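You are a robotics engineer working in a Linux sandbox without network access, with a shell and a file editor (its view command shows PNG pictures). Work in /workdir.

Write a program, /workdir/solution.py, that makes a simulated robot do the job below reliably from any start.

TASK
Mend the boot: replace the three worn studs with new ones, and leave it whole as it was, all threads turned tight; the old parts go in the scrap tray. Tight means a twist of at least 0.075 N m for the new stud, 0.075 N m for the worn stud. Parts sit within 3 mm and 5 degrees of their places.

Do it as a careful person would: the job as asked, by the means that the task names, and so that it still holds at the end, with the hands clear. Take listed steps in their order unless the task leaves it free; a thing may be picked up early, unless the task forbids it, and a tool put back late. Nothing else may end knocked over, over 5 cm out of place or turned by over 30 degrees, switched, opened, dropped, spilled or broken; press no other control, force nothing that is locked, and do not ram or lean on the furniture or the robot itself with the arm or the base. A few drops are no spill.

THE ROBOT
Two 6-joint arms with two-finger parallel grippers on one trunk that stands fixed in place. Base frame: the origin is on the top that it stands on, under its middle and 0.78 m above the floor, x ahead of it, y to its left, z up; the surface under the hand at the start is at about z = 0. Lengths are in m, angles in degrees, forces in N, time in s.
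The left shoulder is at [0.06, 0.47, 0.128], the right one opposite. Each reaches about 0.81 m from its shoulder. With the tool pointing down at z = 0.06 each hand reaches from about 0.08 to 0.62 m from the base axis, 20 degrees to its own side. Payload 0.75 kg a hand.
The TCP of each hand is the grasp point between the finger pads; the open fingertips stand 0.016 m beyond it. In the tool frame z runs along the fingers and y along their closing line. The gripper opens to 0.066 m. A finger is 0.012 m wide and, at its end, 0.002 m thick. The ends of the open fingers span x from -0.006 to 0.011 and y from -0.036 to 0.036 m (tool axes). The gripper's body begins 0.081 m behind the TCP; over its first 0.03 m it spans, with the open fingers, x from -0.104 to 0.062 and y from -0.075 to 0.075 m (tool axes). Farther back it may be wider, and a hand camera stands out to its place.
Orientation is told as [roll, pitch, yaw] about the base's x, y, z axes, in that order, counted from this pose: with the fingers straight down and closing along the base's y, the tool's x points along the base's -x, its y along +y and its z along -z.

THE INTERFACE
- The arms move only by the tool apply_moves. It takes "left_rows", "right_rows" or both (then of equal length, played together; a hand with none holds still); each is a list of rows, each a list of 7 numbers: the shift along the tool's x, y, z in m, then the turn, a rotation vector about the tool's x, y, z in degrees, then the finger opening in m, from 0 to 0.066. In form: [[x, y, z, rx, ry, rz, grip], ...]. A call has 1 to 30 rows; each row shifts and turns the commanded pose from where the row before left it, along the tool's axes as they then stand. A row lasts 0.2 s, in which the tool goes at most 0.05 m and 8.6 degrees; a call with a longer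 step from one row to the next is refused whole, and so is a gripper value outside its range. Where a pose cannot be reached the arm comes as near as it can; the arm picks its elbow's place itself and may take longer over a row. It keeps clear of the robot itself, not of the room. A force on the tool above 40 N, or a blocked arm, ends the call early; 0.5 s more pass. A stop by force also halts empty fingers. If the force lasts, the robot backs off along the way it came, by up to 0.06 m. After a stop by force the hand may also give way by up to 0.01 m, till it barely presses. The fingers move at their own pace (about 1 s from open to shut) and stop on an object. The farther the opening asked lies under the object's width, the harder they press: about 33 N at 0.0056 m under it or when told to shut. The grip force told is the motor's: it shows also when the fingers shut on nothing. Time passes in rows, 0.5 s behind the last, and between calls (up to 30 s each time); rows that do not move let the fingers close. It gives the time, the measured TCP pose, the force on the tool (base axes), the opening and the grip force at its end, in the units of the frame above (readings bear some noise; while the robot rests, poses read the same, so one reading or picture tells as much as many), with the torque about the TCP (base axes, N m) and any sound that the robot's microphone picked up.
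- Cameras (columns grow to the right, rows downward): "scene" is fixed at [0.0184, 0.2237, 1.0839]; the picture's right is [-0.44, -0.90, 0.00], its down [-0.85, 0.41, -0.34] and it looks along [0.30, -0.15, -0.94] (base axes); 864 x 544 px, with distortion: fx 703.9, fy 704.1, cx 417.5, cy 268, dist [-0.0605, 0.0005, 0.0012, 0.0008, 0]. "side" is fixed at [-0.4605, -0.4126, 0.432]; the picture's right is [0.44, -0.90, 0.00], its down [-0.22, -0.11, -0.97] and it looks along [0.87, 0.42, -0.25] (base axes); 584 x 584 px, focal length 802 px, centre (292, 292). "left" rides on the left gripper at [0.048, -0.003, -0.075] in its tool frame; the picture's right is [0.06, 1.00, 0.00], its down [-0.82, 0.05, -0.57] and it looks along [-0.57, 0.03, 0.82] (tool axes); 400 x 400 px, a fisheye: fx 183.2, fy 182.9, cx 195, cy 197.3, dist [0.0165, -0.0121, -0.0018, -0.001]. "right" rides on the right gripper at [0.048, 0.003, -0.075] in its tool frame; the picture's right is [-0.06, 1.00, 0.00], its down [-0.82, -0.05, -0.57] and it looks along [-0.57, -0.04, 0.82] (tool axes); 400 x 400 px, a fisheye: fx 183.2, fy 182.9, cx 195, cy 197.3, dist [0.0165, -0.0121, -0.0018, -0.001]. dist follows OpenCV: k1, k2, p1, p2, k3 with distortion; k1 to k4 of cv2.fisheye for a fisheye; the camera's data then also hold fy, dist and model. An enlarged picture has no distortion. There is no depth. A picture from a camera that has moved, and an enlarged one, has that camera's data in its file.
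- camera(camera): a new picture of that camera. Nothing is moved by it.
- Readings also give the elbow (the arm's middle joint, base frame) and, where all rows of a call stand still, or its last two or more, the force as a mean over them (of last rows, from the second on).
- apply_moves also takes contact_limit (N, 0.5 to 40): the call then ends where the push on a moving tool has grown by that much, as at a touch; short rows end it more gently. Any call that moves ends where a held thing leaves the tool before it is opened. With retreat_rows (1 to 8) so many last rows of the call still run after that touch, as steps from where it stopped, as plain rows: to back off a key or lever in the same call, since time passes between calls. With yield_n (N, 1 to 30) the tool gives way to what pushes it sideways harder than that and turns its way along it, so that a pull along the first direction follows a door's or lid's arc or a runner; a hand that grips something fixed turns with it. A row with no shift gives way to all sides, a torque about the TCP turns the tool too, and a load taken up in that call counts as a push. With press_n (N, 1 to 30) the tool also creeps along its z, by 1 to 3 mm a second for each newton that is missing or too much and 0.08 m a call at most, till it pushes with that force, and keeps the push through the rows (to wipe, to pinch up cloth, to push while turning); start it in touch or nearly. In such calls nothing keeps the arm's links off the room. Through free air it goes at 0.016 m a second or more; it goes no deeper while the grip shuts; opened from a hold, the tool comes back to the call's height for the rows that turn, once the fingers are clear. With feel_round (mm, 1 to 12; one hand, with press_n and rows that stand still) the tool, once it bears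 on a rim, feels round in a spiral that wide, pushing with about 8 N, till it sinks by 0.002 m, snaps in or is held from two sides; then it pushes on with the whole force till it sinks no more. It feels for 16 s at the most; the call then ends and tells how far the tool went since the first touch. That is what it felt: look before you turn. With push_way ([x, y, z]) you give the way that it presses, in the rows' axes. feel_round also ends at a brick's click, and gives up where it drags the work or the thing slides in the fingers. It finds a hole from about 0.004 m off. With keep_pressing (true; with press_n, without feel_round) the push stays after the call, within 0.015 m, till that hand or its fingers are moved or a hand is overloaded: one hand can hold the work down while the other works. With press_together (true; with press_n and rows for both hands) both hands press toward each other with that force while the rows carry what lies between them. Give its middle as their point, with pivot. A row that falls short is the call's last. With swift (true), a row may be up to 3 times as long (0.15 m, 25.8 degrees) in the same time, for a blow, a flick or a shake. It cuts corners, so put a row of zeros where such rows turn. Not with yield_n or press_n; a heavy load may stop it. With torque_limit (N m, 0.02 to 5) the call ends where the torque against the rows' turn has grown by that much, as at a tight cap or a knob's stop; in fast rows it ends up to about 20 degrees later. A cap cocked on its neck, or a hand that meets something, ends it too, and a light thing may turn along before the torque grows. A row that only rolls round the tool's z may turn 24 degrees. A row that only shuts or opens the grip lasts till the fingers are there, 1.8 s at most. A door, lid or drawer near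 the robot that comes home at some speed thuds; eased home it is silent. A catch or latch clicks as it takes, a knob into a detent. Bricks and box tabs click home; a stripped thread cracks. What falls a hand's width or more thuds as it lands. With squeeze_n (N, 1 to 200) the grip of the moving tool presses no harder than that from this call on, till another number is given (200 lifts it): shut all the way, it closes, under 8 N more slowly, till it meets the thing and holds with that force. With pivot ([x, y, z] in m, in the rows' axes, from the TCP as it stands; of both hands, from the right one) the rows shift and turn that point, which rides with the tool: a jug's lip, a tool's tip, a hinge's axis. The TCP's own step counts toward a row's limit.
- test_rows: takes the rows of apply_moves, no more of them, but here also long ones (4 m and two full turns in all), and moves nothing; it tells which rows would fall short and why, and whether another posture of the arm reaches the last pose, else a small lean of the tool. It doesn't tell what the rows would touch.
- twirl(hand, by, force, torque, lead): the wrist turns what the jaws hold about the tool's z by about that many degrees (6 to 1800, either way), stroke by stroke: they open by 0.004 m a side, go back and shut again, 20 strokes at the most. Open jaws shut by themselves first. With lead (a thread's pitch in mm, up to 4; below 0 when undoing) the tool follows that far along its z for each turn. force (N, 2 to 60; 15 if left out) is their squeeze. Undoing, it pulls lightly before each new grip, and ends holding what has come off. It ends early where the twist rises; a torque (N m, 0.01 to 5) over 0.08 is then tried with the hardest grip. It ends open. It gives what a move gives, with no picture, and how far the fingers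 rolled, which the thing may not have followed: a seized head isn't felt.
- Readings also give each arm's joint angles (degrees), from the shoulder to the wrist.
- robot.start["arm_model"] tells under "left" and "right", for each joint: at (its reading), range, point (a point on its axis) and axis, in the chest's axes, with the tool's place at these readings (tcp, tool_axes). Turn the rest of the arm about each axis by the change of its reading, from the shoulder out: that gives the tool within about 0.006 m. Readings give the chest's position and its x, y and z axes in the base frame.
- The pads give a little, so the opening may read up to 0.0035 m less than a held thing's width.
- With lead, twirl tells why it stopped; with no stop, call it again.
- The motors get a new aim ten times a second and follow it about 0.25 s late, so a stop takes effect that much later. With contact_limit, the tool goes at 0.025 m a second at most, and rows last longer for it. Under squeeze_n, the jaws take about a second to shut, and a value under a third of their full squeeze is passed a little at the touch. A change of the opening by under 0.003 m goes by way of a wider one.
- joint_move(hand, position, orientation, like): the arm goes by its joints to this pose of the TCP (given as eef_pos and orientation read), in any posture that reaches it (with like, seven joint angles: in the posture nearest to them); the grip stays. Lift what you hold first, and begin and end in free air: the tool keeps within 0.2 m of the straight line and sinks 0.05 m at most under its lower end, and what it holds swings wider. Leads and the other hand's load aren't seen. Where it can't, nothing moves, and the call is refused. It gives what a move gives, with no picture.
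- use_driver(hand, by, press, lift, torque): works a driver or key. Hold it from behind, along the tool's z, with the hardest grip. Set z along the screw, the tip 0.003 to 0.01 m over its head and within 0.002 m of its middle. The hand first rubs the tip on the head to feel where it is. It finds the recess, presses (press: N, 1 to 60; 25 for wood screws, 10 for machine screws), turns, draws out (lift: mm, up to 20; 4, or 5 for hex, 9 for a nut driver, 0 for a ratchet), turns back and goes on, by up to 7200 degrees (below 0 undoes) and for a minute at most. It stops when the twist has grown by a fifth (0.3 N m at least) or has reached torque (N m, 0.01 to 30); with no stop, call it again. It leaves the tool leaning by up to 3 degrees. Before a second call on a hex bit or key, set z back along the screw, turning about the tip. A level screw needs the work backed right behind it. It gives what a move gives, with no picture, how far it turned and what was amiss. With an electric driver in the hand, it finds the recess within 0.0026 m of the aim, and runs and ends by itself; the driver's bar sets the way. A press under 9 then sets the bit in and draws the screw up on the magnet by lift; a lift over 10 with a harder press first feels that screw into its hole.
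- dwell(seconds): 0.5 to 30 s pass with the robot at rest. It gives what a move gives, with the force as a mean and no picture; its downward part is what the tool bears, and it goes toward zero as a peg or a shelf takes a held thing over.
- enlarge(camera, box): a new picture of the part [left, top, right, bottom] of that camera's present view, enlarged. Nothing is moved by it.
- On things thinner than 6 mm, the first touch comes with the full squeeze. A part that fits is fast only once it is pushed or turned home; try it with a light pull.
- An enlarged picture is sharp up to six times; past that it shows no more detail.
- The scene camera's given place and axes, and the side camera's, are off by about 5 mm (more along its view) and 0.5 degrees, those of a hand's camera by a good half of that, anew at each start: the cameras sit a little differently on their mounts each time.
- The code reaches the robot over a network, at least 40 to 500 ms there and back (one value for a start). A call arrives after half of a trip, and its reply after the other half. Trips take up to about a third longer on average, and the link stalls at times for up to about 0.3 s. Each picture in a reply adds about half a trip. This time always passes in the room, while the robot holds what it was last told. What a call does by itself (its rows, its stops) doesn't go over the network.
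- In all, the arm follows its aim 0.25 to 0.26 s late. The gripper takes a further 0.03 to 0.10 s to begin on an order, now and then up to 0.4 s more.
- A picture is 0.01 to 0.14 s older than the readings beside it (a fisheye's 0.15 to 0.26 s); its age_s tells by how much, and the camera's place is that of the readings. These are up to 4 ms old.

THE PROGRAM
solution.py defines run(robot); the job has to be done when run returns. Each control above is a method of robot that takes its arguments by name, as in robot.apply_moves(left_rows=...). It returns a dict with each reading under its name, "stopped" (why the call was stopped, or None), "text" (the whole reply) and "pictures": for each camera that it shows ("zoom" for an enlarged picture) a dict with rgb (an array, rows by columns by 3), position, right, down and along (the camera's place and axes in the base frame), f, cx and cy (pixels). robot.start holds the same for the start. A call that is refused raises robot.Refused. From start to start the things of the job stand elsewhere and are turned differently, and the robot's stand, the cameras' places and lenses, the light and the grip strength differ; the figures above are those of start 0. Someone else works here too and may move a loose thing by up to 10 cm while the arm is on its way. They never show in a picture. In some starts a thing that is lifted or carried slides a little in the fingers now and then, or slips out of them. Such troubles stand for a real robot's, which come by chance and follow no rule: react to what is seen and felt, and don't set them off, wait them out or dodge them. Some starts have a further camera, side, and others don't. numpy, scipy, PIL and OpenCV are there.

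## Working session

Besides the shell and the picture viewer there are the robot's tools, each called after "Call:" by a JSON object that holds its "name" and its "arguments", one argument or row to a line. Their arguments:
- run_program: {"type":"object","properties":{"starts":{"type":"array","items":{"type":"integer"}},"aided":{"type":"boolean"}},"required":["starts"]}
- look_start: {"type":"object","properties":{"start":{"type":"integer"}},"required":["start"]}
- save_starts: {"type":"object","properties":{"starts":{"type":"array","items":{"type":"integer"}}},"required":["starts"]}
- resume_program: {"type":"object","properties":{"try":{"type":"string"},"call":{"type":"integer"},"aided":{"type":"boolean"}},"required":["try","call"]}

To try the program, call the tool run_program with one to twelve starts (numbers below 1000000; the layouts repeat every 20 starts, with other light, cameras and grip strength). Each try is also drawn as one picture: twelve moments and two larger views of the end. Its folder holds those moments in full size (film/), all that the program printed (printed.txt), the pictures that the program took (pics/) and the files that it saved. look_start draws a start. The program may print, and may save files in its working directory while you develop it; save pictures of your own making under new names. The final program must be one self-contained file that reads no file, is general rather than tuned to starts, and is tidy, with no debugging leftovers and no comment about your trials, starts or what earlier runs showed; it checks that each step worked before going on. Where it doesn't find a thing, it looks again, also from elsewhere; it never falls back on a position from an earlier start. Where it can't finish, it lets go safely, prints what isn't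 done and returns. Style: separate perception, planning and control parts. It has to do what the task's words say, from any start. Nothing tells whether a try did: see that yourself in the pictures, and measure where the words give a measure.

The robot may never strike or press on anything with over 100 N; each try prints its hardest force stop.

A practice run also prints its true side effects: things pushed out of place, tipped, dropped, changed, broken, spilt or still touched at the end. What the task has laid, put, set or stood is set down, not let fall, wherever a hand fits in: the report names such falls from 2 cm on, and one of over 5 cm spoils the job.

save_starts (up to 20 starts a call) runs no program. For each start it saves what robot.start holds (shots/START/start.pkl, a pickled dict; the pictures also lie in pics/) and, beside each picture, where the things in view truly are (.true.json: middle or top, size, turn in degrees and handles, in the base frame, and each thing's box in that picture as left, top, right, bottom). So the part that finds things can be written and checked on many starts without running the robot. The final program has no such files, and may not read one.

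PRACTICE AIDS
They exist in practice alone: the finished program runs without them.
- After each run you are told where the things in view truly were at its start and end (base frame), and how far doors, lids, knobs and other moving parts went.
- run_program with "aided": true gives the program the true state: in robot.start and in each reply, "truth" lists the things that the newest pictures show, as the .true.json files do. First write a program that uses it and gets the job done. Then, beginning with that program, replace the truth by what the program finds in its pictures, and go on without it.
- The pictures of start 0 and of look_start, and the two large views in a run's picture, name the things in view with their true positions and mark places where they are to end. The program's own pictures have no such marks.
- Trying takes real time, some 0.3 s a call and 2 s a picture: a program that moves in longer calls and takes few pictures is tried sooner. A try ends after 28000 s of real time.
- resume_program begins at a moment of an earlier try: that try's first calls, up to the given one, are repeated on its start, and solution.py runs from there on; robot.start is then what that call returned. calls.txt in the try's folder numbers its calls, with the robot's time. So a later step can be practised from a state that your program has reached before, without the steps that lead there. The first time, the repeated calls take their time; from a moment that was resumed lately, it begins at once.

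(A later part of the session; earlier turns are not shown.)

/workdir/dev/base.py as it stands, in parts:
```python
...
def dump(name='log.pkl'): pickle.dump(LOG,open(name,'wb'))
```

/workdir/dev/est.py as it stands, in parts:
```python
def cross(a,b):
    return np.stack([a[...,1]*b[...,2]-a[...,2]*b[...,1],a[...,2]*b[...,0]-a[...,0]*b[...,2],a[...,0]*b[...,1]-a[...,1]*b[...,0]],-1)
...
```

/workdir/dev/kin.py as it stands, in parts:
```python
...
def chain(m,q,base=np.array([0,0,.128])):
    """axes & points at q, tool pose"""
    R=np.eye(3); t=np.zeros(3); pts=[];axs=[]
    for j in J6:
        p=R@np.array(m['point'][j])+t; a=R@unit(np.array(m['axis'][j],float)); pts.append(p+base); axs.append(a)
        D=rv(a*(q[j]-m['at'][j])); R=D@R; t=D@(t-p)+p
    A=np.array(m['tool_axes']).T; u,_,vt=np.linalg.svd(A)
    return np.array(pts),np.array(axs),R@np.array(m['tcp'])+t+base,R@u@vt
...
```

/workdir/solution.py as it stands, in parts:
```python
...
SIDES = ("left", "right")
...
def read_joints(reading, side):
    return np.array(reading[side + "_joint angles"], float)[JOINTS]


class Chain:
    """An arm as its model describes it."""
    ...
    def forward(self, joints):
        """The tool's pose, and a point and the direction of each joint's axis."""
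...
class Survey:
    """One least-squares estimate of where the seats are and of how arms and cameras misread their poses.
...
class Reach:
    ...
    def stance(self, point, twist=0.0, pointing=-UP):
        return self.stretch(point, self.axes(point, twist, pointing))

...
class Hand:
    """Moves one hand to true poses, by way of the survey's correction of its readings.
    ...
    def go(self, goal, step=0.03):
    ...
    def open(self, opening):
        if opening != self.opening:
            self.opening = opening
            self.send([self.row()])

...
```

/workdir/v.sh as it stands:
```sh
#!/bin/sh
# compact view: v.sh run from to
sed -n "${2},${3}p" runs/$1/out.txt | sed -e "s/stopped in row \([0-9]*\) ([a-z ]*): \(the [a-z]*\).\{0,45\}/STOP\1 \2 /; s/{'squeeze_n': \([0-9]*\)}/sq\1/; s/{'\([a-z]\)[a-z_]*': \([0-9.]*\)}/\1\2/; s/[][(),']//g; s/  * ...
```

```bash
cd /workdir; grep -c MOVED runs/017_*/out.txt | tr '\n' ' '; for s in 201 210; do echo "--- $s"; n=$(wc -l < runs/017_start$s/out.txt); sh v.sh 017_start$s $((n-22)) $n | cut -c1-150; done
```

```text
runs/017_start200/out.txt:16 runs/017_start201/out.txt:5 runs/017_start202/out.txt:15 runs/017_start203/out.txt:10 runs/017_start204/out.txt:5 runs/017_start205/out.txt:5 runs/017_start207/out.txt:5 runs/017_start210/out.txt:12 runs/017_start216/out.txt:15 runs/017_start219/out.txt:14 runs/017_start228/out.txt:5 runs/017_start233/out.txt:17 --- 201
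=== step left 416.3 10.3 136.2 256.9 145. 22.1
 MOVED new stud 360. 135. 148. -133 0 #174
 #174 t274 l n6 361. 136.5 208.2 L1.2 w146 el67 g29.7 F -4.1 4.2 -2.4 Tz -0.00 
 #175 t277 l n10 361.4 136.1 211.4 L1.2 w-62 el66 g29.7 F -2.2 3.1 -1.7 Tz 0.00 
 #176 t278 l n6 414.9 12.2 204.8 L15.8 w-63 el34 g29.7 F -6.3 8.8 -3.7 Tz -0.03 
 #177 t280 l n1 416. 10.6 205.7 L16.3 w-63 el34 g65.6 F 0.3 0.2 1.5 Tz -0.01 
 LOOK left vis 0 1 2 3 4 5 0wZ:0.1/2.0 2n:0.1 4nZ:0.0/0.5 5n:0.5 3n:0.4 1w:0.3 own -0.1 0. 0. 0.1 0. 0. lev 136.5 21.9 brd 0.4 0.1 -0.1
 #181 t282 l n2 415.1 8.4 173.7 L12.3 w-55 el34 g65.6 F -3.5 4.6 -1.9 Tz 0.02 
 LOOK left vis 0 1 2 3 5 0wZ:0.0/1.6 2n:0.2 1wZ:0.0/0.2 3nZ:0.0/0.1 5n:0.2 own 0. 0. -0.1 0. 0. -0. lev 136.5 21.9 brd 0.5 0.1 -0.1
 #186 t284 l n1 415.3 8.5 173.2 L12.2 w-55 el34 g28.7 F -0.8 0.7 1.2 Tz 0.01 
 #187 t286 l n4 418.4 7.1 153.6 L10.8 w-55 el33 g28.7 F -7.6 9.2 -3.1 Tz -0.00 
 #188 t287 l n1 417.9 7.5 153.4 L10.3 w-55 el32 g28.7 F -3.6 3.6 -2.2 Tz -0.00 
 settle 2 -0.5 0.4 0.6 0.506
 #189 t288 l n3 416.1 9.4 139.5 L9.0 w-55 el35 g28.7 F -3.6 2.8 0. Tz -0.02 
 #190 t289 l n2 417.9 6.8 134.7 L8.9 w-55 el34 g28.6 F -8.3 10.2 -0.1 Tz 0.00 
 #191 t290 l n4 418.5 7.1 135.8 L8.8 w-55 el33 g28.5 F 10.8 -11.5 2.1 Tz 0.03 
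 #192 t292 l n4 416.8 7. 155. L10.6 w-55 el33 g28.5 F 7.7 -10.3 1.5 Tz -0.00 
 #193 t294 l n6 417.2 9.5 142.4 L9.6 w-55 el36 g28.5 F -0.2 0. 1.6 Tz 0.01 
 #194 t294 l n2 418.3 7.3 134.7 L8.7 w-55 el33 g28.8 F -6.9 11.2 -0.5 Tz -0.00 
 #195 t296 l n4 418. 5.9 138. L8.9 w-55 el32 g28.5 F 0.8 -2.2 -1.6 Tz 0.00 
 #196 t297 l n3 416.8 9.9 148.9 L10.0 w-55 el35 g28.5 F 8.3 -11.4 3.2 Tz -0.02 
 settle 8 0.9 -2.4 -6.9 0.688
TROUBLE the fingers did not get round a stud
--- 210
 #469 t775 r n1 265.3 -134.2 23.8 L11.3 w-117 el117 g29.3 F -0.9 -2.3 2.8 Tz 0.01 
 MOVED worn stud 259. -140. 24. -49 90 #470
 #470 t779 r n17 264.3 -133.8 208.4 L11.6 w-119 el94 g29.5 F -0.1 1.6 -2.5 Tz -0.02 
 #471 t780 r n4 264.9 -133.5 210. L11.8 w-48 el94 g29.5 F 2.5 2. -0.8 Tz -0.01 
 #472 t783 r n10 253.2 94.8 203.1 L19.4 w-49 el34 g29.5 F -4.4 -9.4 -4.6 Tz 0.03 
 #473 t784 r n1 252.6 96. 203.8 L19.4 w-49 el33 g65.9 F -4.7 -11.4 -4.9 Tz 0.00 
 LOOK right vis 2 3 7 2n:0.6 7nZ:0.0/1.2 3n:0.1 own 0.1 -0. 0.2 0. -0.1 -0. lev 136.9 22.6 brd -0.6 -0.8 0.3
 #476 t789 r n11 250.2 101.2 69.9 L7.5 w-48 el34 g65.9 F -2.6 -8.2 -0.6 Tz 0.01 
 LOOK right vis 7 7nZ:0.0/0.5 own -0. 0.2 0. 0.1 0. -0. lev 137.6 23.2 brd -0.4 -1.4 0.5
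 #479 t791 r n1 249.1 102.1 69.5 L7.5 w-48 el33 g29.0 F -0.4 -2.6 0. Tz -0.04 
 #480 t793 r n6 249.3 92.7 38.1 L4.3 w-48 el37 g29.0 F -2.9 -8. 0.1 Tz -0.00 
 #481 t794 r n2 250.7 94.8 40.7 L4.4 w-48 el34 g29.0 F -4.3 -11.8 -1.2 Tz -0.03 
 settle 2 -0.7 -0.3 -0.9 0.996
 #482 t795 r n3 248.8 93.5 28.8 L3.3 w-48 el34 g29.0 F -3.4 -10.3 -0.6 Tz -0.01 
 #483 t796 r n1 248.7 93.3 28. L2.9 w-48 el34 g29.0 F 0.6 1.1 1.1 Tz -0.02 
 #484 t797 r n1 250.3 91.6 27.4 L2.9 w-48 el34 g29.0 F -3.9 -12.3 -0.7 Tz 0.00 
 #485 t798 r n1 250.3 92.5 25.8 L3.0 w-48 el34 g29.0 F -2. -5.4 -0.5 Tz -0.01 
 #486 t800 r n3 248.2 93.2 26.2 L2.7 w-48 el34 g29.0 F 4.8 11.9 -0.8 Tz 0.00 
 #487 t800 r n1 248.9 92.8 31.7 L2.9 w-48 el33 g29.0 F -1.4 -2.6 -3.5 Tz -0.02 
 #488 t802 r n2 249.5 91.9 24.8 L3.2 w-48 el36 g29.2 F 6.2 14.5 0.4 Tz 0.01 
 #489 t802 r n1 249.9 93.7 30.9 L3.6 w-48 el35 g29.1 F -4.5 -12.1 -0.9 Tz -0.02 
 settle 8 -0.5 -0.9 -3.2 1.08
TROUBLE the fingers did not get round a stud
```

```bash
cd /workdir && for s in 203 205 228 204; do echo "--- $s"; n=$(wc -l < runs/017_start$s/out.txt); sh v.sh 017_start$s $((n-16)) $n | cut -c1-130; done
```

```text
--- 203
 #381 t727 l n8 419.4 8.3 146.2 L10.1 w-110 el34 g16.1 F 6.2 -9.1 -0.4 Tz -0.04 worn 0.414 0.009 0.145 -119.0 1 
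 #382 t730 l n1 419.6 8.3 146.2 L10.2 w-110 el34 g28.8 F 1.9 -3. 2. Tz -0.03 
 #383 t733 l n11 417.9 10.3 147.7 L9.8 w129 el34 g28.8 F 5.2 -7.6 1.2 Tz 0.02 
 #384 t734 l n3 422.1 9.1 144.1 L10.2 w130 el34 g28.8 F -8.1 10.6 -3.8 Tz -0.03 
 #385 t736 l n1 421.1 9.5 143.8 L10.0 w130 el34 g28.8 F -0.5 1. 0.4 Tz 0.02 
 settle 2 -0.4 0.3 1.4 0.142
 #386 t737 l n1 sq20 418.9 9.9 143.4 L9.4 w130 el34 g16.3 F -7. 10.3 -0.7 Tz 0.01 worn 0.414 0.009 0.145 -121.0 0 
 #387 t741 l n13 420.6 10.7 143.7 L9.4 w-150 el34 g16.1 F -1.6 1.2 0.6 Tz -0.00 worn 0.414 0.009 0.146 160.0 0 
 undone 339
 #388 t742 l n1 420.3 11.3 145.9 L9.4 w-150 el33 g29.3 F -4.5 6.1 -1.1 Tz -0.00 
 #389 t746 l n14 420.7 11.3 141.1 L9.1 w150 el34 g29.3 F -2.6 4. -2.3 Tz 0.04 
 #390 t747 l n3 420.8 10.2 142.8 L9.5 w151 el34 g29.3 F 0.3 -1. -2.9 Tz 0.03 
 #391 t748 l n1 420.1 9.2 147.7 L10.0 w151 el34 g29.3 F 4.8 -5.2 -0.8 Tz 0.02 
 settle 2 0.7 0.6 -1.8 0.581
 #392 t750 l n1 sq20 420.9 9.8 148.4 L10.1 w151 el34 g15.7 F 0.9 0.2 -3.3 Tz -0.01 worn 0.414 0.009 0.146 160.0 0 
 #393 t753 l n14 421. 11.6 160.4 L10.8 w-77 el32 g0.3 F -6.9 8.4 -4.4 Tz -0.02 STOP13 the held 414 0.009 0.146 6.0 0 
TROUBLE a stud slipped out of the fingers
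--- 205
 settle 2 1. -0.4 -0.5 0.393
 #207 t342 l n3 415.7 11.3 144.5 L8.8 w-52 el34 g28.4 F -4. 6.1 -2. Tz 0.01 
 #208 t343 l n1 414.8 12.8 142.3 L8.2 w-52 el34 g28.4 F -4. 5.3 -1. Tz -0.03 
 settle 2 0.5 -0.5 1.6 0.438
 #209 t344 l n1 sq200 415. 12.4 143.8 L8.2 w-52 el33 g15.5 F -1.7 2.6 0.8 Tz -0.01 worn 0.414 0.009 0.145 180.0 0 
 #210 t346 l n8 415.4 11.9 143.9 L8.2 w-112 el33 g15.9 F 2.9 -5.3 9.5 Tz -0.04 worn 0.414 0.009 0.145 -120.0 0 
 #211 t347 l n1 415.5 11.8 142.6 L8.2 w-112 el33 g29.0 F 2.5 -3. 3.3 Tz 0.04 
 #212 t350 l n11 413.9 12.8 136. L7.4 w127 el34 g29.0 F -4.2 4.9 -3. Tz 0.01 
 #213 t352 l n4 415.9 12.9 146.2 L8.6 w129 el34 g29.0 F 1.5 -0.8 -2.3 Tz -0.01 
 #214 t353 l n3 416.5 13.2 146.9 L8.8 w128 el35 g29.0 F -3.6 4.6 -1.4 Tz -0.01 
 #215 t355 l n3 414.9 11.6 134. L7.6 w128 el35 g29.0 F -5.9 8.2 -1.3 Tz 0.00 
 #216 t356 l n4 414.9 12.8 138.6 L7.8 w128 el35 g29.0 F 6.1 -8.8 0.9 Tz 0.02 
 #217 t357 l n1 415.8 11.9 144.4 L8.8 w128 el35 g29.0 F 4.5 -5.3 -0.6 Tz 0.04 
 settle 5 -0.5 0.4 -0.3 0.58
 #218 t359 l n1 sq20 417.5 12.2 145.3 L9.1 w128 el35 g15.7 F 5. -4.9 -0.7 Tz -0.04 worn 0.414 0.009 0.145 -122.0 0 
 #219 t361 l n13 416. 10.9 154.3 L9.9 w-21 el34 g0.0 F 6.6 -10.5 6.6 Tz -0.05 STOP9 the held .414 0.009 0.145 -6.0 0 
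TROUBLE a stud slipped out of the fingers
--- 228
 #194 t303 l n14 413.7 6.4 145.3 L9.2 w150 el33 g29.0 F -3. 4. -1.6 Tz 0.02 
 settle 0 -0. 0.5 0.8 0.56
 #195 t304 l n1 sq20 414.3 6.9 145.5 L9.1 w150 el33 g15.9 F -5.2 6.8 -0.6 Tz -0.00 worn 0.414 0.009 0.146 161.0 0 
 #196 t308 l n14 413.7 7.2 146.5 L9.1 w-149 el33 g15.9 F -4. 3.9 -2.4 Tz -0.02 worn 0.414 0.009 0.147 101.0 0 
 undone 641
 #197 t309 l n1 413.9 7. 146.8 L9.2 w-150 el33 g29.0 F -6.3 8.7 -3. Tz -0.03 
 #198 t312 l n14 413.7 6.6 141.3 L8.9 w150 el34 g29.0 F 1.4 -2. -0.5 Tz 0.01 
 #199 t314 l n3 414.3 7.3 150.7 L9.7 w151 el33 g29.0 F 4.8 -7.3 0.1 Tz 0.01 
 #200 t315 l n3 413.1 7.1 149.7 L9.6 w151 el34 g29.0 F -4.6 7.7 -2. Tz -0.01 
 #201 t316 l n1 414. 5.6 149.3 L9.9 w151 el34 g29.0 F 0.7 -0.4 2. Tz -0.01 
 #202 t316 l n1 413.4 7. 144.8 L8.9 w150 el33 g29.0 F -0.3 1.1 0.7 Tz -0.05 
 #203 t317 l n2 413. 8.7 140.4 L8.6 w150 el35 g29.0 F 8.9 -11.8 3.9 Tz -0.04 
 #204 t318 l n2 412. 5.9 145.3 L9.6 w151 el35 g29.0 F 6.1 -7.9 2.4 Tz 0.00 
 #205 t319 l n2 414.8 7. 149.5 L10.1 w151 el35 g29.0 F -1.4 2.3 -1.1 Tz -0.02 
 #206 t320 l n1 414.4 6.8 151.4 L10.0 w151 el34 g29.0 F -2.5 2.8 0.3 Tz -0.00 
 settle 8 -0.7 0.1 -4.5 0.696
TROUBLE the fingers lost their place on a stud
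--- 204
 settle 1 -0.1 0.1 -1.3 0.582
 #159 t296 l n1 sq20 361.2 136.3 144.2 L0.5 w-151 el78 g15.6 F -2. 2.5 2. Tz 0.01 new 0.36 0.135 0.15 41.0 0 
 #160 t301 l n14 t0.07 361.2 136.7 143.1 L0.3 w150 el78 g15.6 F -2.9 2.5 0.8 Tz 0.04 new 0.36 0.135 0.149 101.0 0 
 done 1.56e+03
 #161 t303 l n1 361.2 136.7 143.1 L0.3 w150 el78 g28.6 F -0.9 0.9 -0.1 Tz -0.01 
 #162 t306 l n14 361.6 136.6 142.1 L0.2 w-150 el78 g28.6 F 0.8 -2.4 1.6 Tz 0.01 
 settle 0 -0.4 0.2 0.6 0.929
 #163 t308 l n1 sq20 361.2 136. 141.3 L0.2 w-150 el78 g15.5 F 1.5 -1.8 6.6 Tz 0.01 new 0.36 0.135 0.149 101.0 0 
 #164 t314 l n14 t0.07 361.1 136.7 140.6 L0.3 w150 el78 g15.5 F 2.1 -2. 5.5 Tz 0.04 new 0.36 0.135 0.148 162.0 0 
 done 1.86e+03
 #165 t316 l n1 361.2 136.8 140.6 L0.3 w150 el78 g28.7 F 0.4 0.3 0. Tz -0.03 
 #166 t319 l n14 361.3 137. 140.2 L0.1 w-150 el78 g28.7 F 1.1 -0.6 2.1 Tz 0.03 
 settle 0 -0.1 -0.2 1.7 0.729
 #167 t321 l n1 sq20 361. 136.3 138.9 L0.4 w-150 el78 g21.0 F 1.5 -3.1 3. Tz 0.05 new 0.36 0.135 0.148 162.0 0 
 #168 t323 l n10 t0.07 346.3 134. 138.7 L2.0 w-51 el78 g0.1 F 0. 0.6 0.3 Tz -0.01 STOP7 the torque 61 0.134 0.148 -167.0 0 
TROUBLE a stud slipped out of the fingers
 MOVED new stud 361. 134. 148. -167 0 #169
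```

```bash
cd /workdir && cat dev/x1.py; wc -l runs/015_start0/out.txt; head -c 5000 runs/015_start0/out.txt; grep -l twirl runs/*/solution.py | head -20 | tr '\n' ' '; grep -c twirl runs/*/calls.txt | grep -v ':0'
```

```text
def run(robot):
    S=Survey(robot.start); H={s:Hand(robot,s,S) for s in SIDES}
    H['right'].go(H['right'].reach.stance(np.array([.35,-.17,.23]),0)); H['left'].go(H['left'].reach.stance(np.array([.36,.09,.23]),0))
    L=[]
    def call(tag,rows,**kw):
        r=robot.apply_moves(left_rows=rows,right_rows=rows,**kw); L.append((tag,rows,{k:v for k,v in r.items() if k!='pictures'}))
    Z=[0,0,0,0,0,0,.066]
    def st(x=0,y=0,z=0): return [x*1e-3,y*1e-3,z*1e-3,0,0,0,.066]
    for k in range(25): call('z1',[Z])
    for k in range(4):
        r=robot.dwell(seconds=.5); L.append(('dw',[],{k:v for k,v in r.items() if k!='pictures'}))
    for k in range(10): call('z6',[Z]*6)
    for d in (dict(z=8),dict(z=-8),dict(x=6),dict(x=-6),dict(y=6),dict(y=-6)):
        call('step',[st(**d)])
        for k in range(5): call('z1',[Z])
    for k in range(3):
        for sg in (1,-1):
            for j in range(6): call('ramp',[st(z=sg*2)]*2)
    for k in range(2):
        for sg in (1,-1):
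            for j in range(4): call('rampc',[st(z=sg*2)]*3,contact_limit=30)
    pickle.dump(L,open('d.pkl','wb'))
2 runs/015_start0/out.txt
  #0 t2 r n8  [ 349.2 -169.7  234.6] lean 0.4 w0 el71 g65.8 F [0.8 0.9 2.6] Tz -0.01   
  #0 t6 l n16  [360.5  90.7 226.9] lean 1.1 w0 el45 g65.9 F [-4.9  6.5 -4. ] Tz -0.01   
runs/005_start0/solution.py runs/006_start0/solution.py runs/014_start0/solution.py runs/014_start1/solution.py runs/015_start0/solution.py runs/016_start0/solution.py runs/016_start1/solution.py runs/016_start16/solution.py runs/016_start19/solution.py runs/017_start200/solution.py runs/017_start201/solution.py runs/017_start202/solution.py runs/017_start203/solution.py runs/017_start204/solution.py runs/017_start205/solution.py runs/017_start207/solution.py runs/017_start210/solution.py runs/017_start216/solution.py runs/017_start219/solution.py runs/017_start228/solution.py runs/006_start0/calls.txt:6
runs/007_start0/calls.txt:6
```

```bash
cd /workdir && cat > dev/k2.py <<'EOF'
import sys; sys.path.insert(0,'/workdir')
from solution import *
L=pickle.load(open('runs/015_start0/d.pkl','rb'))
st=pickle.load(open('shots/0/start.pkl','rb'))
np.set_printoptions(precision=2)
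ch=Chain(st,'left')
print(L[0][2]['text'][:900])
for i,(tag,rows,r) in enumerate(L):
    if i<23 and i>1 or 26<i<38: continue
    q=read_joints(r,'left'); T,P,A=ch.forward(q); p=np.array(r['left_eef_pos'])
    F=np.array(r['left_contact_force']); M=np.array(r['left_ft_torque'])
    tau=[(np.cross(T.p-pp,F)+M)@a for pp,a in zip(P,A)]
    if i<100: print(i,tag,np.array(rows[0][:3])*1e3*len(rows) if rows else '',q[:4],p*1e3,np.array(tau)[:4])
EOF
python3 dev/k2.py | sed 's/  */ /g'
```

```text
t: 7.1
left_eef_pos: [0.3608, 0.09, 0.2423]
left_orientation: [0.6, 0.7, -51.7]
left_contact_force: [-4.9, 6.9, -4.7]
left_mean force: [-5.51, 7.22, -4.43]
left_ft_torque: [-0.09, -0.07, 0.0]
left_grip_width: 0.0659
left_gripper_force: 0.1
left_joint angles: [51.9, 29.2, 0.0, 45.1, -0.6, 106.5, -0.1]
left_elbow: [0.1811, 0.3166, 0.361]
right_eef_pos: [0.3496, -0.17, 0.2483]
right_orientation: [0.1, -0.3, 45.9]
right_contact_force: [-0.2, 1.4, 2.4]
right_mean force: [-0.02, 0.65, 1.96]
right_ft_torque: [-0.14, 0.07, -0.01]
right_grip_width: 0.0658
right_gripper_force: 0.0
right_joint angles: [46.0, 11.6, 0.0, 71.2, 0.1, 97.0, 0.0]
right_elbow: [0.1387, -0.386, 0.4117]
left joints allow a turn about the tool's z of: [170.0, -170.0]
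right joints allow a turn about the tool's z of: [170.0, -170.0]
chest position: [0.0, -0.0, 0.1279]
chest axes: [[1.0, 0.0, 0.0], [0.0, 1.0, 0.0], [0.0, 0.0, 1
0 z1 [0. 0. 0.] [51.9 29.2 45.1 -0.6] [360.8 90. 242.3] [-0.21 1.2 2.23 -0.07]
1 z1 [0. 0. 0.] [51.9 29.3 45. -0.6] [360.8 90. 242.3] [0.29 0.9 2. 0.11]
23 z1 [0. 0. 0.] [51.9 29.5 44.7 -0.6] [361.3 89.3 242. ] [-0.12 0.06 0.55 0. ]
24 z1 [0. 0. 0.] [51.9 29.5 44.7 -0.6] [361.3 89.3 241.9] [0.19 0.21 0.83 0.07]
25 dw [51.9 29.5 44.7 -0.6] [361.3 89.3 241.9] [0.25 0.12 0.58 0.11]
26 dw [51.9 29.5 44.7 -0.6] [361.3 89.1 241.9] [-0.05 0.12 0.52 -0.02]
38 z6 [0. 0. 0.] [51.9 29.6 44.6 -0.7] [361.6 88.9 241.4] [0.23 0.02 0.47 0.09]
39 step [0. 0. 8.] [51.9 29.6 47.2 -0.7] [362.2 88.2 228.3] [-0.03 -0.72 -2.09 -0.04]
40 z1 [0. 0. 0.] [51.9 29.6 47.2 -0.7] [362.1 88.2 228.1] [-0.44 -0.58 -1.91 -0.19]
41 z1 [0. 0. 0.] [51.9 29.6 47.3 -0.7] [362.1 88.2 228.1] [-0.1 -0.83 -2.04 -0.04]
42 z1 [0. 0. 0.] [51.9 29.6 47.3 -0.7] [362. 88.2 228.1] [-0.3 -0.61 -1.95 -0.14]
43 z1 [0. 0. 0.] [51.9 29.6 47.3 -0.7] [362. 88.2 228.1] [-0.17 -0.62 -1.77 -0.08]
44 z1 [0. 0. 0.] [51.9 29.5 47.3 -0.7] [362. 88.3 228.2] [-0.02 -0.48 -1.58 -0.04]
45 step [ 0. 0. -8.] [51.9 29.5 45.6 -0.7] [361.2 89.3 237.2] [-0.05 1.13 1.66 0.01]
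46 z1 [0. 0. 0.] [51.9 29.5 45.5 -0.7] [361.2 89.3 237.6] [-0.3 1.33 1.89 -0.11]
47 z1 [0. 0. 0.] [51.9 29.5 45.5 -0.7] [361.2 89.3 237.7] [-0.21 0.97 1.39 -0.1 ]
48 z1 [0. 0. 0.] [51.9 29.5 45.5 -0.7] [361.1 89.2 237.6] [-0.74 1.02 1.32 -0.28]
49 z1 [0. 0. 0.] [51.9 29.5 45.4 -0.7] [361.1 89.2 237.7] [0.15 0.81 1.15 0.04]
50 z1 [0. 0. 0.] [51.9 29.5 45.4 -0.7] [361.1 89.2 237.8] [0.41 0.74 1.1 0.12]
51 step [6. 0. 0.] [51.9 28.6 47.9 -0.7] [358.5 92.3 233.2] [ 0.15 -0.91 -2.65 0.05]
52 z1 [0. 0. 0.] [51.9 28.5 48. -0.7] [358.3 92.5 233.1] [ 0.34 -0.64 -2.65 0.11]
53 z1 [0. 0. 0.] [51.9 28.5 48.1 -0.7] [358.2 92.6 233.2] [-0.1 -0.31 -2.35 -0.05]
54 z1 [0. 0. 0.] [51.9 28.5 48.1 -0.7] [358.2 92.6 233.3] [ 0.02 -0.57 -2.26 -0.05]
55 z1 [0. 0. 0.] [51.9 28.5 48.1 -0.7] [358.1 92.7 233.4] [ 0.15 0.01 -2.02 0.05]
56 z1 [0. 0. 0.] [51.9 28.4 48.1 -0.7] [358.1 92.7 233.5] [ 0.02 -0.58 -2.06 0.03]
57 step [-6. 0. 0.] [51.9 28.9 45.6 -0.7] [360.2 90.6 242.4] [-0.02 1.25 2.49 -0.02]
58 z1 [0. 0. 0.] [51.9 29.1 45.3 -0.7] [360.5 90.1 242.4] [-0.23 0.92 2.27 -0.07]
59 z1 [0. 0. 0.] [51.9 29.1 45.2 -0.7] [360.5 90.1 242.4] [0.24 0.65 2.02 0.13]
60 z1 [0. 0. 0.] [51.9 29.1 45.2 -0.7] [360.6 90.1 242.5] [0.04 0.61 2.02 0.01]
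61 z1 [0. 0. 0.] [51.9 29.1 45.2 -0.7] [360.5 89.9 242.8] [-0.14 0.38 1.73 -0.06]
62 z1 [0. 0. 0.] [51.9 29.1 45.2 -0.7] [360.5 89.9 242.8] [0.04 0.46 1.75 0. ]
63 step [0. 6. 0.] [51.4 29.1 45.2 -0.7] [364.1 92.7 242.6] [ 0.21 -0.5 -0.96 0.07]
64 z1 [0. 0. 0.] [51.4 29.1 45.2 -0.7] [364.1 92.8 242.4] [-0.05 -0.43 -0.94 -0.02]
65 z1 [0. 0. 0.] [51.4 29.1 45.3 -0.7] [364.1 92.8 242.3] [ 0.21 -0.58 -0.88 0.05]
66 z1 [0. 0. 0.] [51.4 29.1 45.3 -0.7] [364.1 92.8 242.1] [ 0.57 -0.93 -0.92 0.24]
67 z1 [0. 0. 0.] [51.4 29.1 45.3 -0.7] [364.2 93. 242.2] [ 0.19 -0.91 -0.89 0.06]
68 z1 [0. 0. 0.] [51.4 29.1 45.3 -0.7] [364.2 93. 242.1] [-0.01 -0.77 -0.94 -0. ]
69 step [ 0. -6. 0.] [51.8 29.2 45.3 -0.7] [361.2 90.5 241.9] [0.23 1.02 2.12 0.07]
70 z1 [0. 0. 0.] [51.9 29.2 45.3 -0.7] [361.1 90.4 242. ] [0.06 1.19 2.16 0.03]
71 z1 [0. 0. 0.] [51.9 29.2 45.2 -0.7] [361.1 90.3 242. ] [0.12 0.77 1.77 0.06]
72 z1 [0. 0. 0.] [51.9 29.2 45.2 -0.7] [361.1 90.3 242.1] [0.17 1.12 2.1 0.06]
73 z1 [0. 0. 0.] [51.9 29.2 45.2 -0.7] [361.1 90.2 242.1] [-0.18 0.64 1.58 -0.08]
74 z1 [0. 0. 0.] [51.9 29.2 45.2 -0.7] [361.2 90.2 242.2] [-0.06 0.61 1.54 0. ]
75 ramp [0. 0. 4.] [51.9 29.2 46.6 -0.7] [361.2 90. 235.1] [ 0.28 -1.04 -1.86 0.12]
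76 ramp [0. 0. 4.] [51.9 29.2 47.5 -0.7] [361.8 89.1 230.5] [-0.01 -0.36 -1.63 0.01]
77 ramp [0. 0. 4.] [51.9 29.1 49.3 -0.7] [361.9 89.2 221.9] [ 0.25 -0.6 -2.4 0.11]
78 ramp [0. 0. 4.] [51.9 29.1 50.1 -0.7] [362. 89. 217.8] [ 0.24 -0.6 -2.36 0.09]
79 ramp [0. 0. 4.] [51.9 28.9 51.4 -0.7] [362. 88.7 212.7] [-0.23 -0.65 -2.81 -0.12]
80 ramp [0. 0. 4.] [51.9 28.7 52.4 -0.7] [362.2 88.9 209.5] [-0.1 -0.89 -2.59 -0.06]
81 ramp [ 0. 0. -4.] [51.9 28.6 51.7 -0.7] [361.7 89.5 213.6] [-0.03 1.75 1.2 -0.05]
82 ramp [ 0. 0. -4.] [51.9 28.6 50.9 -0.7] [361.5 89.4 217.8] [-0.11 1.02 1.29 -0.05]
83 ramp [ 0. 0. -4.] [51.9 28.6 49.5 -0.7] [361.4 89.6 225. ] [-0.34 0.58 1.38 -0.13]
84 ramp [ 0. 0. -4.] [51.9 28.6 48.4 -0.7] [361.1 89.9 230.5] [0.07 1.11 1.79 0.06]
85 ramp [ 0. 0. -4.] [51.9 28.6 47.3 -0.7] [360.7 90.6 235.9] [-0.12 0.97 2.1 -0.01]
86 ramp [ 0. 0. -4.] [51.9 28.8 45.8 -0.7] [360.5 90.5 241.6] [0.16 1.13 2.54 0.08]
87 ramp [0. 0. 4.] [51.9 28.9 46. -0.7] [361.2 89.9 241. ] [ 0.04 -1.46 -1.24 0.01]
88 ramp [0. 0. 4.] [51.9 28.9 46.8 -0.7] [361.5 89.3 236.4] [ 0.13 -0.95 -1.06 0.05]
89 ramp [0. 0. 4.] [51.9 28.8 48.9 -0.7] [361.7 89. 226.4] [-0.01 -0.72 -1.69 -0.02]
90 ramp [0. 0. 4.] [51.9 28.8 50. -0.7] [361.8 88.9 220.7] [-0.06 -0.73 -2.15 -0.08]
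91 ramp [0. 0. 4.] [51.9 28.8 51.1 -0.7] [362.2 88.7 215.1] [-0.29 -0.91 -2.49 -0.13]
92 ramp [0. 0. 4.] [51.9 28.7 52.5 -0.7] [361.7 88.9 209.3] [ 0.17 -0.09 -2.34 0.04]
93 ramp [ 0. 0. -4.] [51.9 28.6 52. -0.7] [361.5 89.5 212.1] [-0.5 1.58 1.1 -0.21]
94 ramp [ 0. 0. -4.] [51.9 28.6 50.5 -0.7] [361.6 89. 219.2] [0.17 1.19 1.36 0.07]
95 ramp [ 0. 0. -4.] [51.9 28.6 49.7 -0.7] [361.1 89.9 223.8] [0.35 0.9 1.31 0.15]
96 ramp [ 0. 0. -4.] [51.9 28.6 48.3 -0.7] [361.1 89.6 230.9] [-0.33 1.19 1.76 -0.13]
97 ramp [ 0. 0. -4.] [51.9 28.7 46.6 -0.7] [360.8 90. 238.7] [-0.34 0.97 2.17 -0.16]
98 ramp [ 0. 0. -4.] [51.9 28.9 45.6 -0.7] [360.1 90.7 242.7] [0.24 1.23 2.43 0.13]
99 ramp [0. 0. 4.] [51.9 28.9 46.5 -0.7] [360.9 90. 238.3] [ 0.01 -0.81 -1.2 -0.02]
```

```bash
cd /workdir && grep -n twirl runs/006_start0/calls.txt | cut -c1-260; ls runs/006_start0; grep -n -i -A2 "twirl" runs/006_start0/printed.txt | cut -c1-420 | head -40; grep -n "twirl" runs/006_start0/solution.py
```

```text
59:59 111.2 s twirl
61:61 157.1 s twirl
63:63 199.2 s twirl
65:65 244.1 s twirl
67:67 280.7 s twirl
69:69 317.6 s twirl
calls.txt
film
film.png
log.pkl
out.txt
pics
printed.txt
solution.py
state.pkl
445:        a.r=robot.twirl(hand='right',by=-360,lead=-1.0); a.st('twirl'); say(extra(a.r)); a.pic([355,300,455,400],cam='side'); say(near({'truth':LOG[-1]['truth']},P))
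```

```bash
cd /workdir && grep -n -B3 -A2 "twirl" runs/006_start0/out.txt | cut -c1-330 | head -40; sed -n 436,447p runs/006_start0/solution.py | cut -c1-220
```

```text
16-down t 44.5 true [ 351.1 -151.2  158.2] [ 0.   0.4 30. ] F [0.2, 0.3, 0.9] T [-0.16, 0.07, -0.02] g 0.0301 0.0 stop None
17-  look {0: 0.9, 3: 0.6, 6: 1.1, 7: 0.5, 8: 0.6} resid [-0.32  0.3  -0.11  0.09  0.07  0.03] mount [-1.6 -1.6  0.4  0.2  0.   0. ] sd [0.3 0.4 1.3]
18-shut t 48.3 true [ 351.5 -151.7  158. ] [-0.2  0.2 30.5] F [-1.7, -2.8, -0.7] T [0.09, -0.15, 0.12] g 0.0209 13.3 stop None
19:twirl t 111.2 true [ 351.5 -151.3  159.4] [   0.3   -0.3 -146.2] F [-0.7, -0.8, -0.6] T [0.07, -0.16, 0.01] g 0.0657 0.0 stop None
20-fingers rolled: -290.0 | strokes: 5
21-[('worn', [0.352, -0.151, 0.145], 35.0, 0)]
22:twirl t 157.1 true [ 353.  -151.   160.8] [-0.2  0.3 32.1] F [-1.0, -1.8, -0.4] T [0.14, -0.07, 0.04] g 0.0258 0.1 stop None
23-fingers rolled: -360.0 | strokes: 4
24-[('worn', [0.352, -0.151, 0.146], 32.0, 0)]
25:twirl t 199.2 true [ 352.9 -150.7  161.2] [ 0.2  0.4 30.2] F [-3.2, -2.9, -1.6] T [0.1, -0.1, 0.01] g 0.0456 0.0 stop None
26-fingers rolled: -360.0 | strokes: 4
27-[('worn', [0.352, -0.151, 0.147], 30.0, 0)]
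28:twirl t 244.1 true [ 353.2 -151.   163.2] [ 0.3  0.3 28.2] F [1.1, 0.7, -0.2] T [0.05, -0.01, 0.02] g 0.0456 0.1 stop None
29-fingers rolled: -360.0 | strokes: 4
30-[('worn', [0.352, -0.151, 0.148], 28.0, 0)]
31:twirl t 280.7 true [ 353.  -150.4  164.5] [ 0.6  0.4 27.5] F [-1.2, -2.6, -0.7] T [0.08, -0.16, -0.02] g 0.0258 0.0 stop None
32-fingers rolled: -360.0 | strokes: 4
33-[('worn', [0.352, -0.151, 0.149], 28.0, 0)]
34:twirl t 317.6 true [ 353.5 -151.   164. ] [ 0.4  0.  26. ] F [0.5, 0.4, -0.5] T [0.11, 0.04, 0.0] g 0.0258 0.0 stop None
35-fingers rolled: -360.0 | strokes: 4
36-[('worn', [0.352, -0.151, 0.15], 26.0, 0)]
    for g in (.066,.045,.025,.012):
        a.rel(np.zeros(3),grip=g,hold=3); a.pic([95,100,295,300],tag='fing'); 
    a.pic([150,130,240,220],tag='fing')
    a.goto(P+[0,0,.04],R_of([0,0,30]),.03,n=5); survey_look(a,W,1,0)
    a.goto(P+[0,0,.0185],R_of([0,0,30]),.03,n=5,step=.005); a.st('down'); survey_look(a,W,1,0)
    a.pic([355,300,455,400],cam='side')
    save_state(S,W); dump()
    a.rel(np.zeros(3),grip=0,squeeze_n=15); a.st('shut'); a.pic([150,130,240,220])
    for k in range(6):
        a.r=robot.twirl(hand='right',by=-360,lead=-1.0); a.st('twirl'); say(extra(a.r)); a.pic([355,300,455,400],cam='side'); say(near({'truth':LOG[-1]['truth']},P))
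        if a.r['right_grip_width']<.02: break
    a.rel(np.array([0,0,.03]),grip=0,step=.005); a.st('up'); a.pic([150,130,240,220]); a.pic([355,280,455,380],cam='side'); say(near({'truth':LOG[-1]['truth']},P))
```

```bash
cd /workdir && cat > dev/x2.py <<'EOF'
def run(robot):
    S=Survey(robot.start); H={s:Hand(robot,s,S) for s in SIDES}
    H['right'].go(H['right'].chain.forward(np.array([20,28,42,0,110,0.]))[0]); H['left'].go(H['left'].reach.stance(np.array([.414,.04,.2]),0))
    L=[]
    def call(tag,rows,**kw):
        r=robot.apply_moves(left_rows=rows,right_rows=rows,**kw); L.append((tag,rows,{k:v for k,v in r.items() if k!='pictures'}))
    Z=[0,0,0,0,0,0,.066]
    def st(x=0,y=0,z=0,r=0): return [x*1e-3,y*1e-3,z*1e-3,0,0,r,.066]
    for k in range(3): call('z1',[Z])
    for k in range(16): call('r20',[st(r=20*(-1)**k)])
    for k in range(12): call('r1',[st(r=1*(-1)**k)])
    for k in range(12): call('tiny',[st(z=.02*(-1)**k)])
    call('half',[st(r=-23)]*6)
    for k in range(12): call('r276',[st(r=23*(-1)**k)]*12)
    for k in range(8): call('r276z',[st(r=23*(-1)**k)]*12+[Z]*3)
    for k in range(8): call('r276t',[st(r=23*(-1)**k)]*12,torque_limit=1)
    for k in range(8): call('r276s',[st(r=23*(-1)**k)]*12,swift=True)
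    for k in range(12): call('same',[st(r=23)]*12 if False else [st(r=23)]*1)
    for k in range(12): call('sameb',[st(r=-23)]*1)
    call('half',[st(r=23)]*6)
    for k in range(8): call('r8',[st(r=8*(-1)**k)]*10)
    for k in range(8): call('r8y',[st(r=8*(-1)**k)]*10,yield_n=10)
    for k in range(8): call('r8p',[st(r=8*(-1)**k)]*10,pivot=[0,0,.015])
    pickle.dump(L,open('d.pkl','wb'))
EOF
cp solution.py /tmp/sol17.py; cat src/[0-9]_*.py src/dev.py dev/x2.py > solution.py
```

```text
(no output)
```

Call:
{"name": "run_program", "arguments": {
  "starts": [0],
  "aided": true
}}

```text
start 0: the program crashed; ended at 228 s after 124 calls; force stops 0; side effects: none; picture: runs/018_start0/film.png
truly, at the start (base frame, m): new stud middle [0.405, 0.035, 0.148], turned 180.0 degrees; new stud middle [0.255, 0.09, 0.032], turned 180.0 degrees; new stud middle [0.255, 0.043, 0.032], turned 180.0 degrees; new stud middle [0.35, -0.091, 0.148], turned 180.0 degrees; new stud middle [0.412, -0.151, 0.148], turned 180.0 degrees; new stud middle [0.255, -0.004, 0.032], turned 180.0 degrees; worn stud middle [0.36, 0.035, 0.145], turned 180.0 degrees; worn stud middle [0.414, -0.091, 0.145], turned 180.0 degrees; worn stud middle [0.352, -0.151, 0.145], turned 180.0 degrees; scrap tray top [0.268, -0.19, 0.016], turned 180.0 degrees; black football boot middle [0.383, -0.071, 0.078], turned 180.0 degrees; scrap tray middle [0.268, -0.19, 0.023], turned 180.0 degrees; iron last middle [0.33, -0.07, 0.051], turned 180.0 degrees; microfibre cloth middle [0.37, 0.57, 0.006]; sponge middle [0.29, 0.3, 0.016]; nail brush middle [0.45, 0.3, 0.017], turned 10.0 degrees
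truly, at the end (base frame, m): new stud middle [0.405, 0.035, 0.148], turned 180.0 degrees; new stud middle [0.255, 0.09, 0.032], turned 180.0 degrees; new stud middle [0.255, 0.043, 0.032], turned 180.0 degrees; new stud middle [0.35, -0.091, 0.148], turned 180.0 degrees; new stud middle [0.412, -0.151, 0.148], turned 180.0 degrees; new stud middle [0.255, -0.004, 0.032], turned 180.0 degrees; worn stud middle [0.36, 0.035, 0.145], turned 180.0 degrees; worn stud middle [0.414, -0.091, 0.145], turned 180.0 degrees; worn stud middle [0.352, -0.151, 0.145], turned 180.0 degrees; scrap tray top [0.268, -0.19, 0.016], turned 180.0 degrees; black football boot middle [0.383, -0.071, 0.078], turned 180.0 degrees; iron last middle [0.33, -0.07, 0.051], turned 180.0 degrees; spray bottle trigger middle [0.616, 0.262, 0.225], turned to -0.0 degrees (shut 0.0, open 20.0); loafer middle [0.36, -0.42, 0.042], turned 0.0 degrees; nail brush middle [0.45, 0.3, 0.017], turned 10.0 degrees; shoe horn middle [0.65, -0.42, 0.008], turned 7.0 degrees
truly, parts that move: spray bottle trigger turns from 0 (shut) to 20 (open) degrees: -0 at the start, -0 to -0 on the way, -0 at the end
Traceback (most recent call last):
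  File "solution.py", line 1603, in run
    for k in range(8): call('r8p',[st(r=8*(-1)**k)]*10,pivot=[0,0,.015])
                       ~~~~^^^^^^^^^^^^^^^^^^^^^^^^^^^^^^^^^^^^^^^^^^^^^
  File "solution.py", line 1586, in call
    r=robot.apply_moves(left_rows=rows,right_rows=rows,**kw); L.append((tag,rows,{k:v for k,v in r.items() if k!='pictures'}))
Refused: row 1 steps farther than a row can; nothing moved
```

```bash
cd /workdir && sed -i "/'r8p'/d; s/if k!='pictures'}))$/if k!='pictures'})); pickle.dump(L,open('d.pkl','wb'))/" dev/x2.py && cat src/[0-9]_*.py src/dev.py dev/x2.py > solution.py && tail -22 solution.py | head -5
```

```text
    S=Survey(robot.start); H={s:Hand(robot,s,S) for s in SIDES}
    H['right'].go(H['right'].chain.forward(np.array([20,28,42,0,110,0.]))[0]); H['left'].go(H['left'].reach.stance(np.array([.414,.04,.2]),0))
    L=[]
    def call(tag,rows,**kw):
        r=robot.apply_moves(left_rows=rows,right_rows=rows,**kw); L.append((tag,rows,{k:v for k,v in r.items() if k!='pictures'})); pickle.dump(L,open('d.pkl','wb'))
```

Call:
{"name": "run_program", "arguments": {
  "starts": [0],
  "aided": true
}}

```text
start 0: the program ran to its end; ended at 229 s after 123 calls; force stops 0; side effects: none; picture: runs/019_start0/film.png
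truly, at the start (base frame, m): new stud middle [0.405, 0.035, 0.148], turned 180.0 degrees; new stud middle [0.255, 0.09, 0.032], turned 180.0 degrees; new stud middle [0.255, 0.043, 0.032], turned 180.0 degrees; new stud middle [0.35, -0.091, 0.148], turned 180.0 degrees; new stud middle [0.412, -0.151, 0.148], turned 180.0 degrees; new stud middle [0.255, -0.004, 0.032], turned 180.0 degrees; worn stud middle [0.36, 0.035, 0.145], turned 180.0 degrees; worn stud middle [0.414, -0.091, 0.145], turned 180.0 degrees; worn stud middle [0.352, -0.151, 0.145], turned 180.0 degrees; scrap tray top [0.268, -0.19, 0.016], turned 180.0 degrees; black football boot middle [0.383, -0.071, 0.078], turned 180.0 degrees; scrap tray middle [0.268, -0.19, 0.023], turned 180.0 degrees; iron last middle [0.33, -0.07, 0.051], turned 180.0 degrees; microfibre cloth middle [0.37, 0.57, 0.006]; sponge middle [0.29, 0.3, 0.016]; nail brush middle [0.45, 0.3, 0.017], turned 10.0 degrees
truly, at the end (base frame, m): new stud middle [0.405, 0.035, 0.148], turned 180.0 degrees; new stud middle [0.255, 0.09, 0.032], turned 180.0 degrees; new stud middle [0.255, 0.043, 0.032], turned 180.0 degrees; new stud middle [0.35, -0.091, 0.148], turned 180.0 degrees; new stud middle [0.412, -0.151, 0.148], turned 180.0 degrees; new stud middle [0.255, -0.004, 0.032], turned 180.0 degrees; worn stud middle [0.36, 0.035, 0.145], turned 180.0 degrees; worn stud middle [0.414, -0.091, 0.145], turned 180.0 degrees; worn stud middle [0.352, -0.151, 0.145], turned 180.0 degrees; scrap tray top [0.268, -0.19, 0.016], turned 180.0 degrees; black football boot middle [0.383, -0.071, 0.078], turned 180.0 degrees; iron last middle [0.33, -0.07, 0.051], turned 180.0 degrees; spray bottle trigger middle [0.616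, 0.262, 0.225], turned to -0.0 degrees (shut 0.0, open 20.0); loafer middle [0.36, -0.42, 0.042], turned 0.0 degrees; nail brush middle [0.45, 0.3, 0.017], turned 10.0 degrees; shoe horn middle [0.65, -0.42, 0.008], turned 7.0 degrees
truly, parts that move: spray bottle trigger turns from 0 (shut) to 20 (open) degrees: -0 at the start, -0 to -0 on the way, -0 at the end
```

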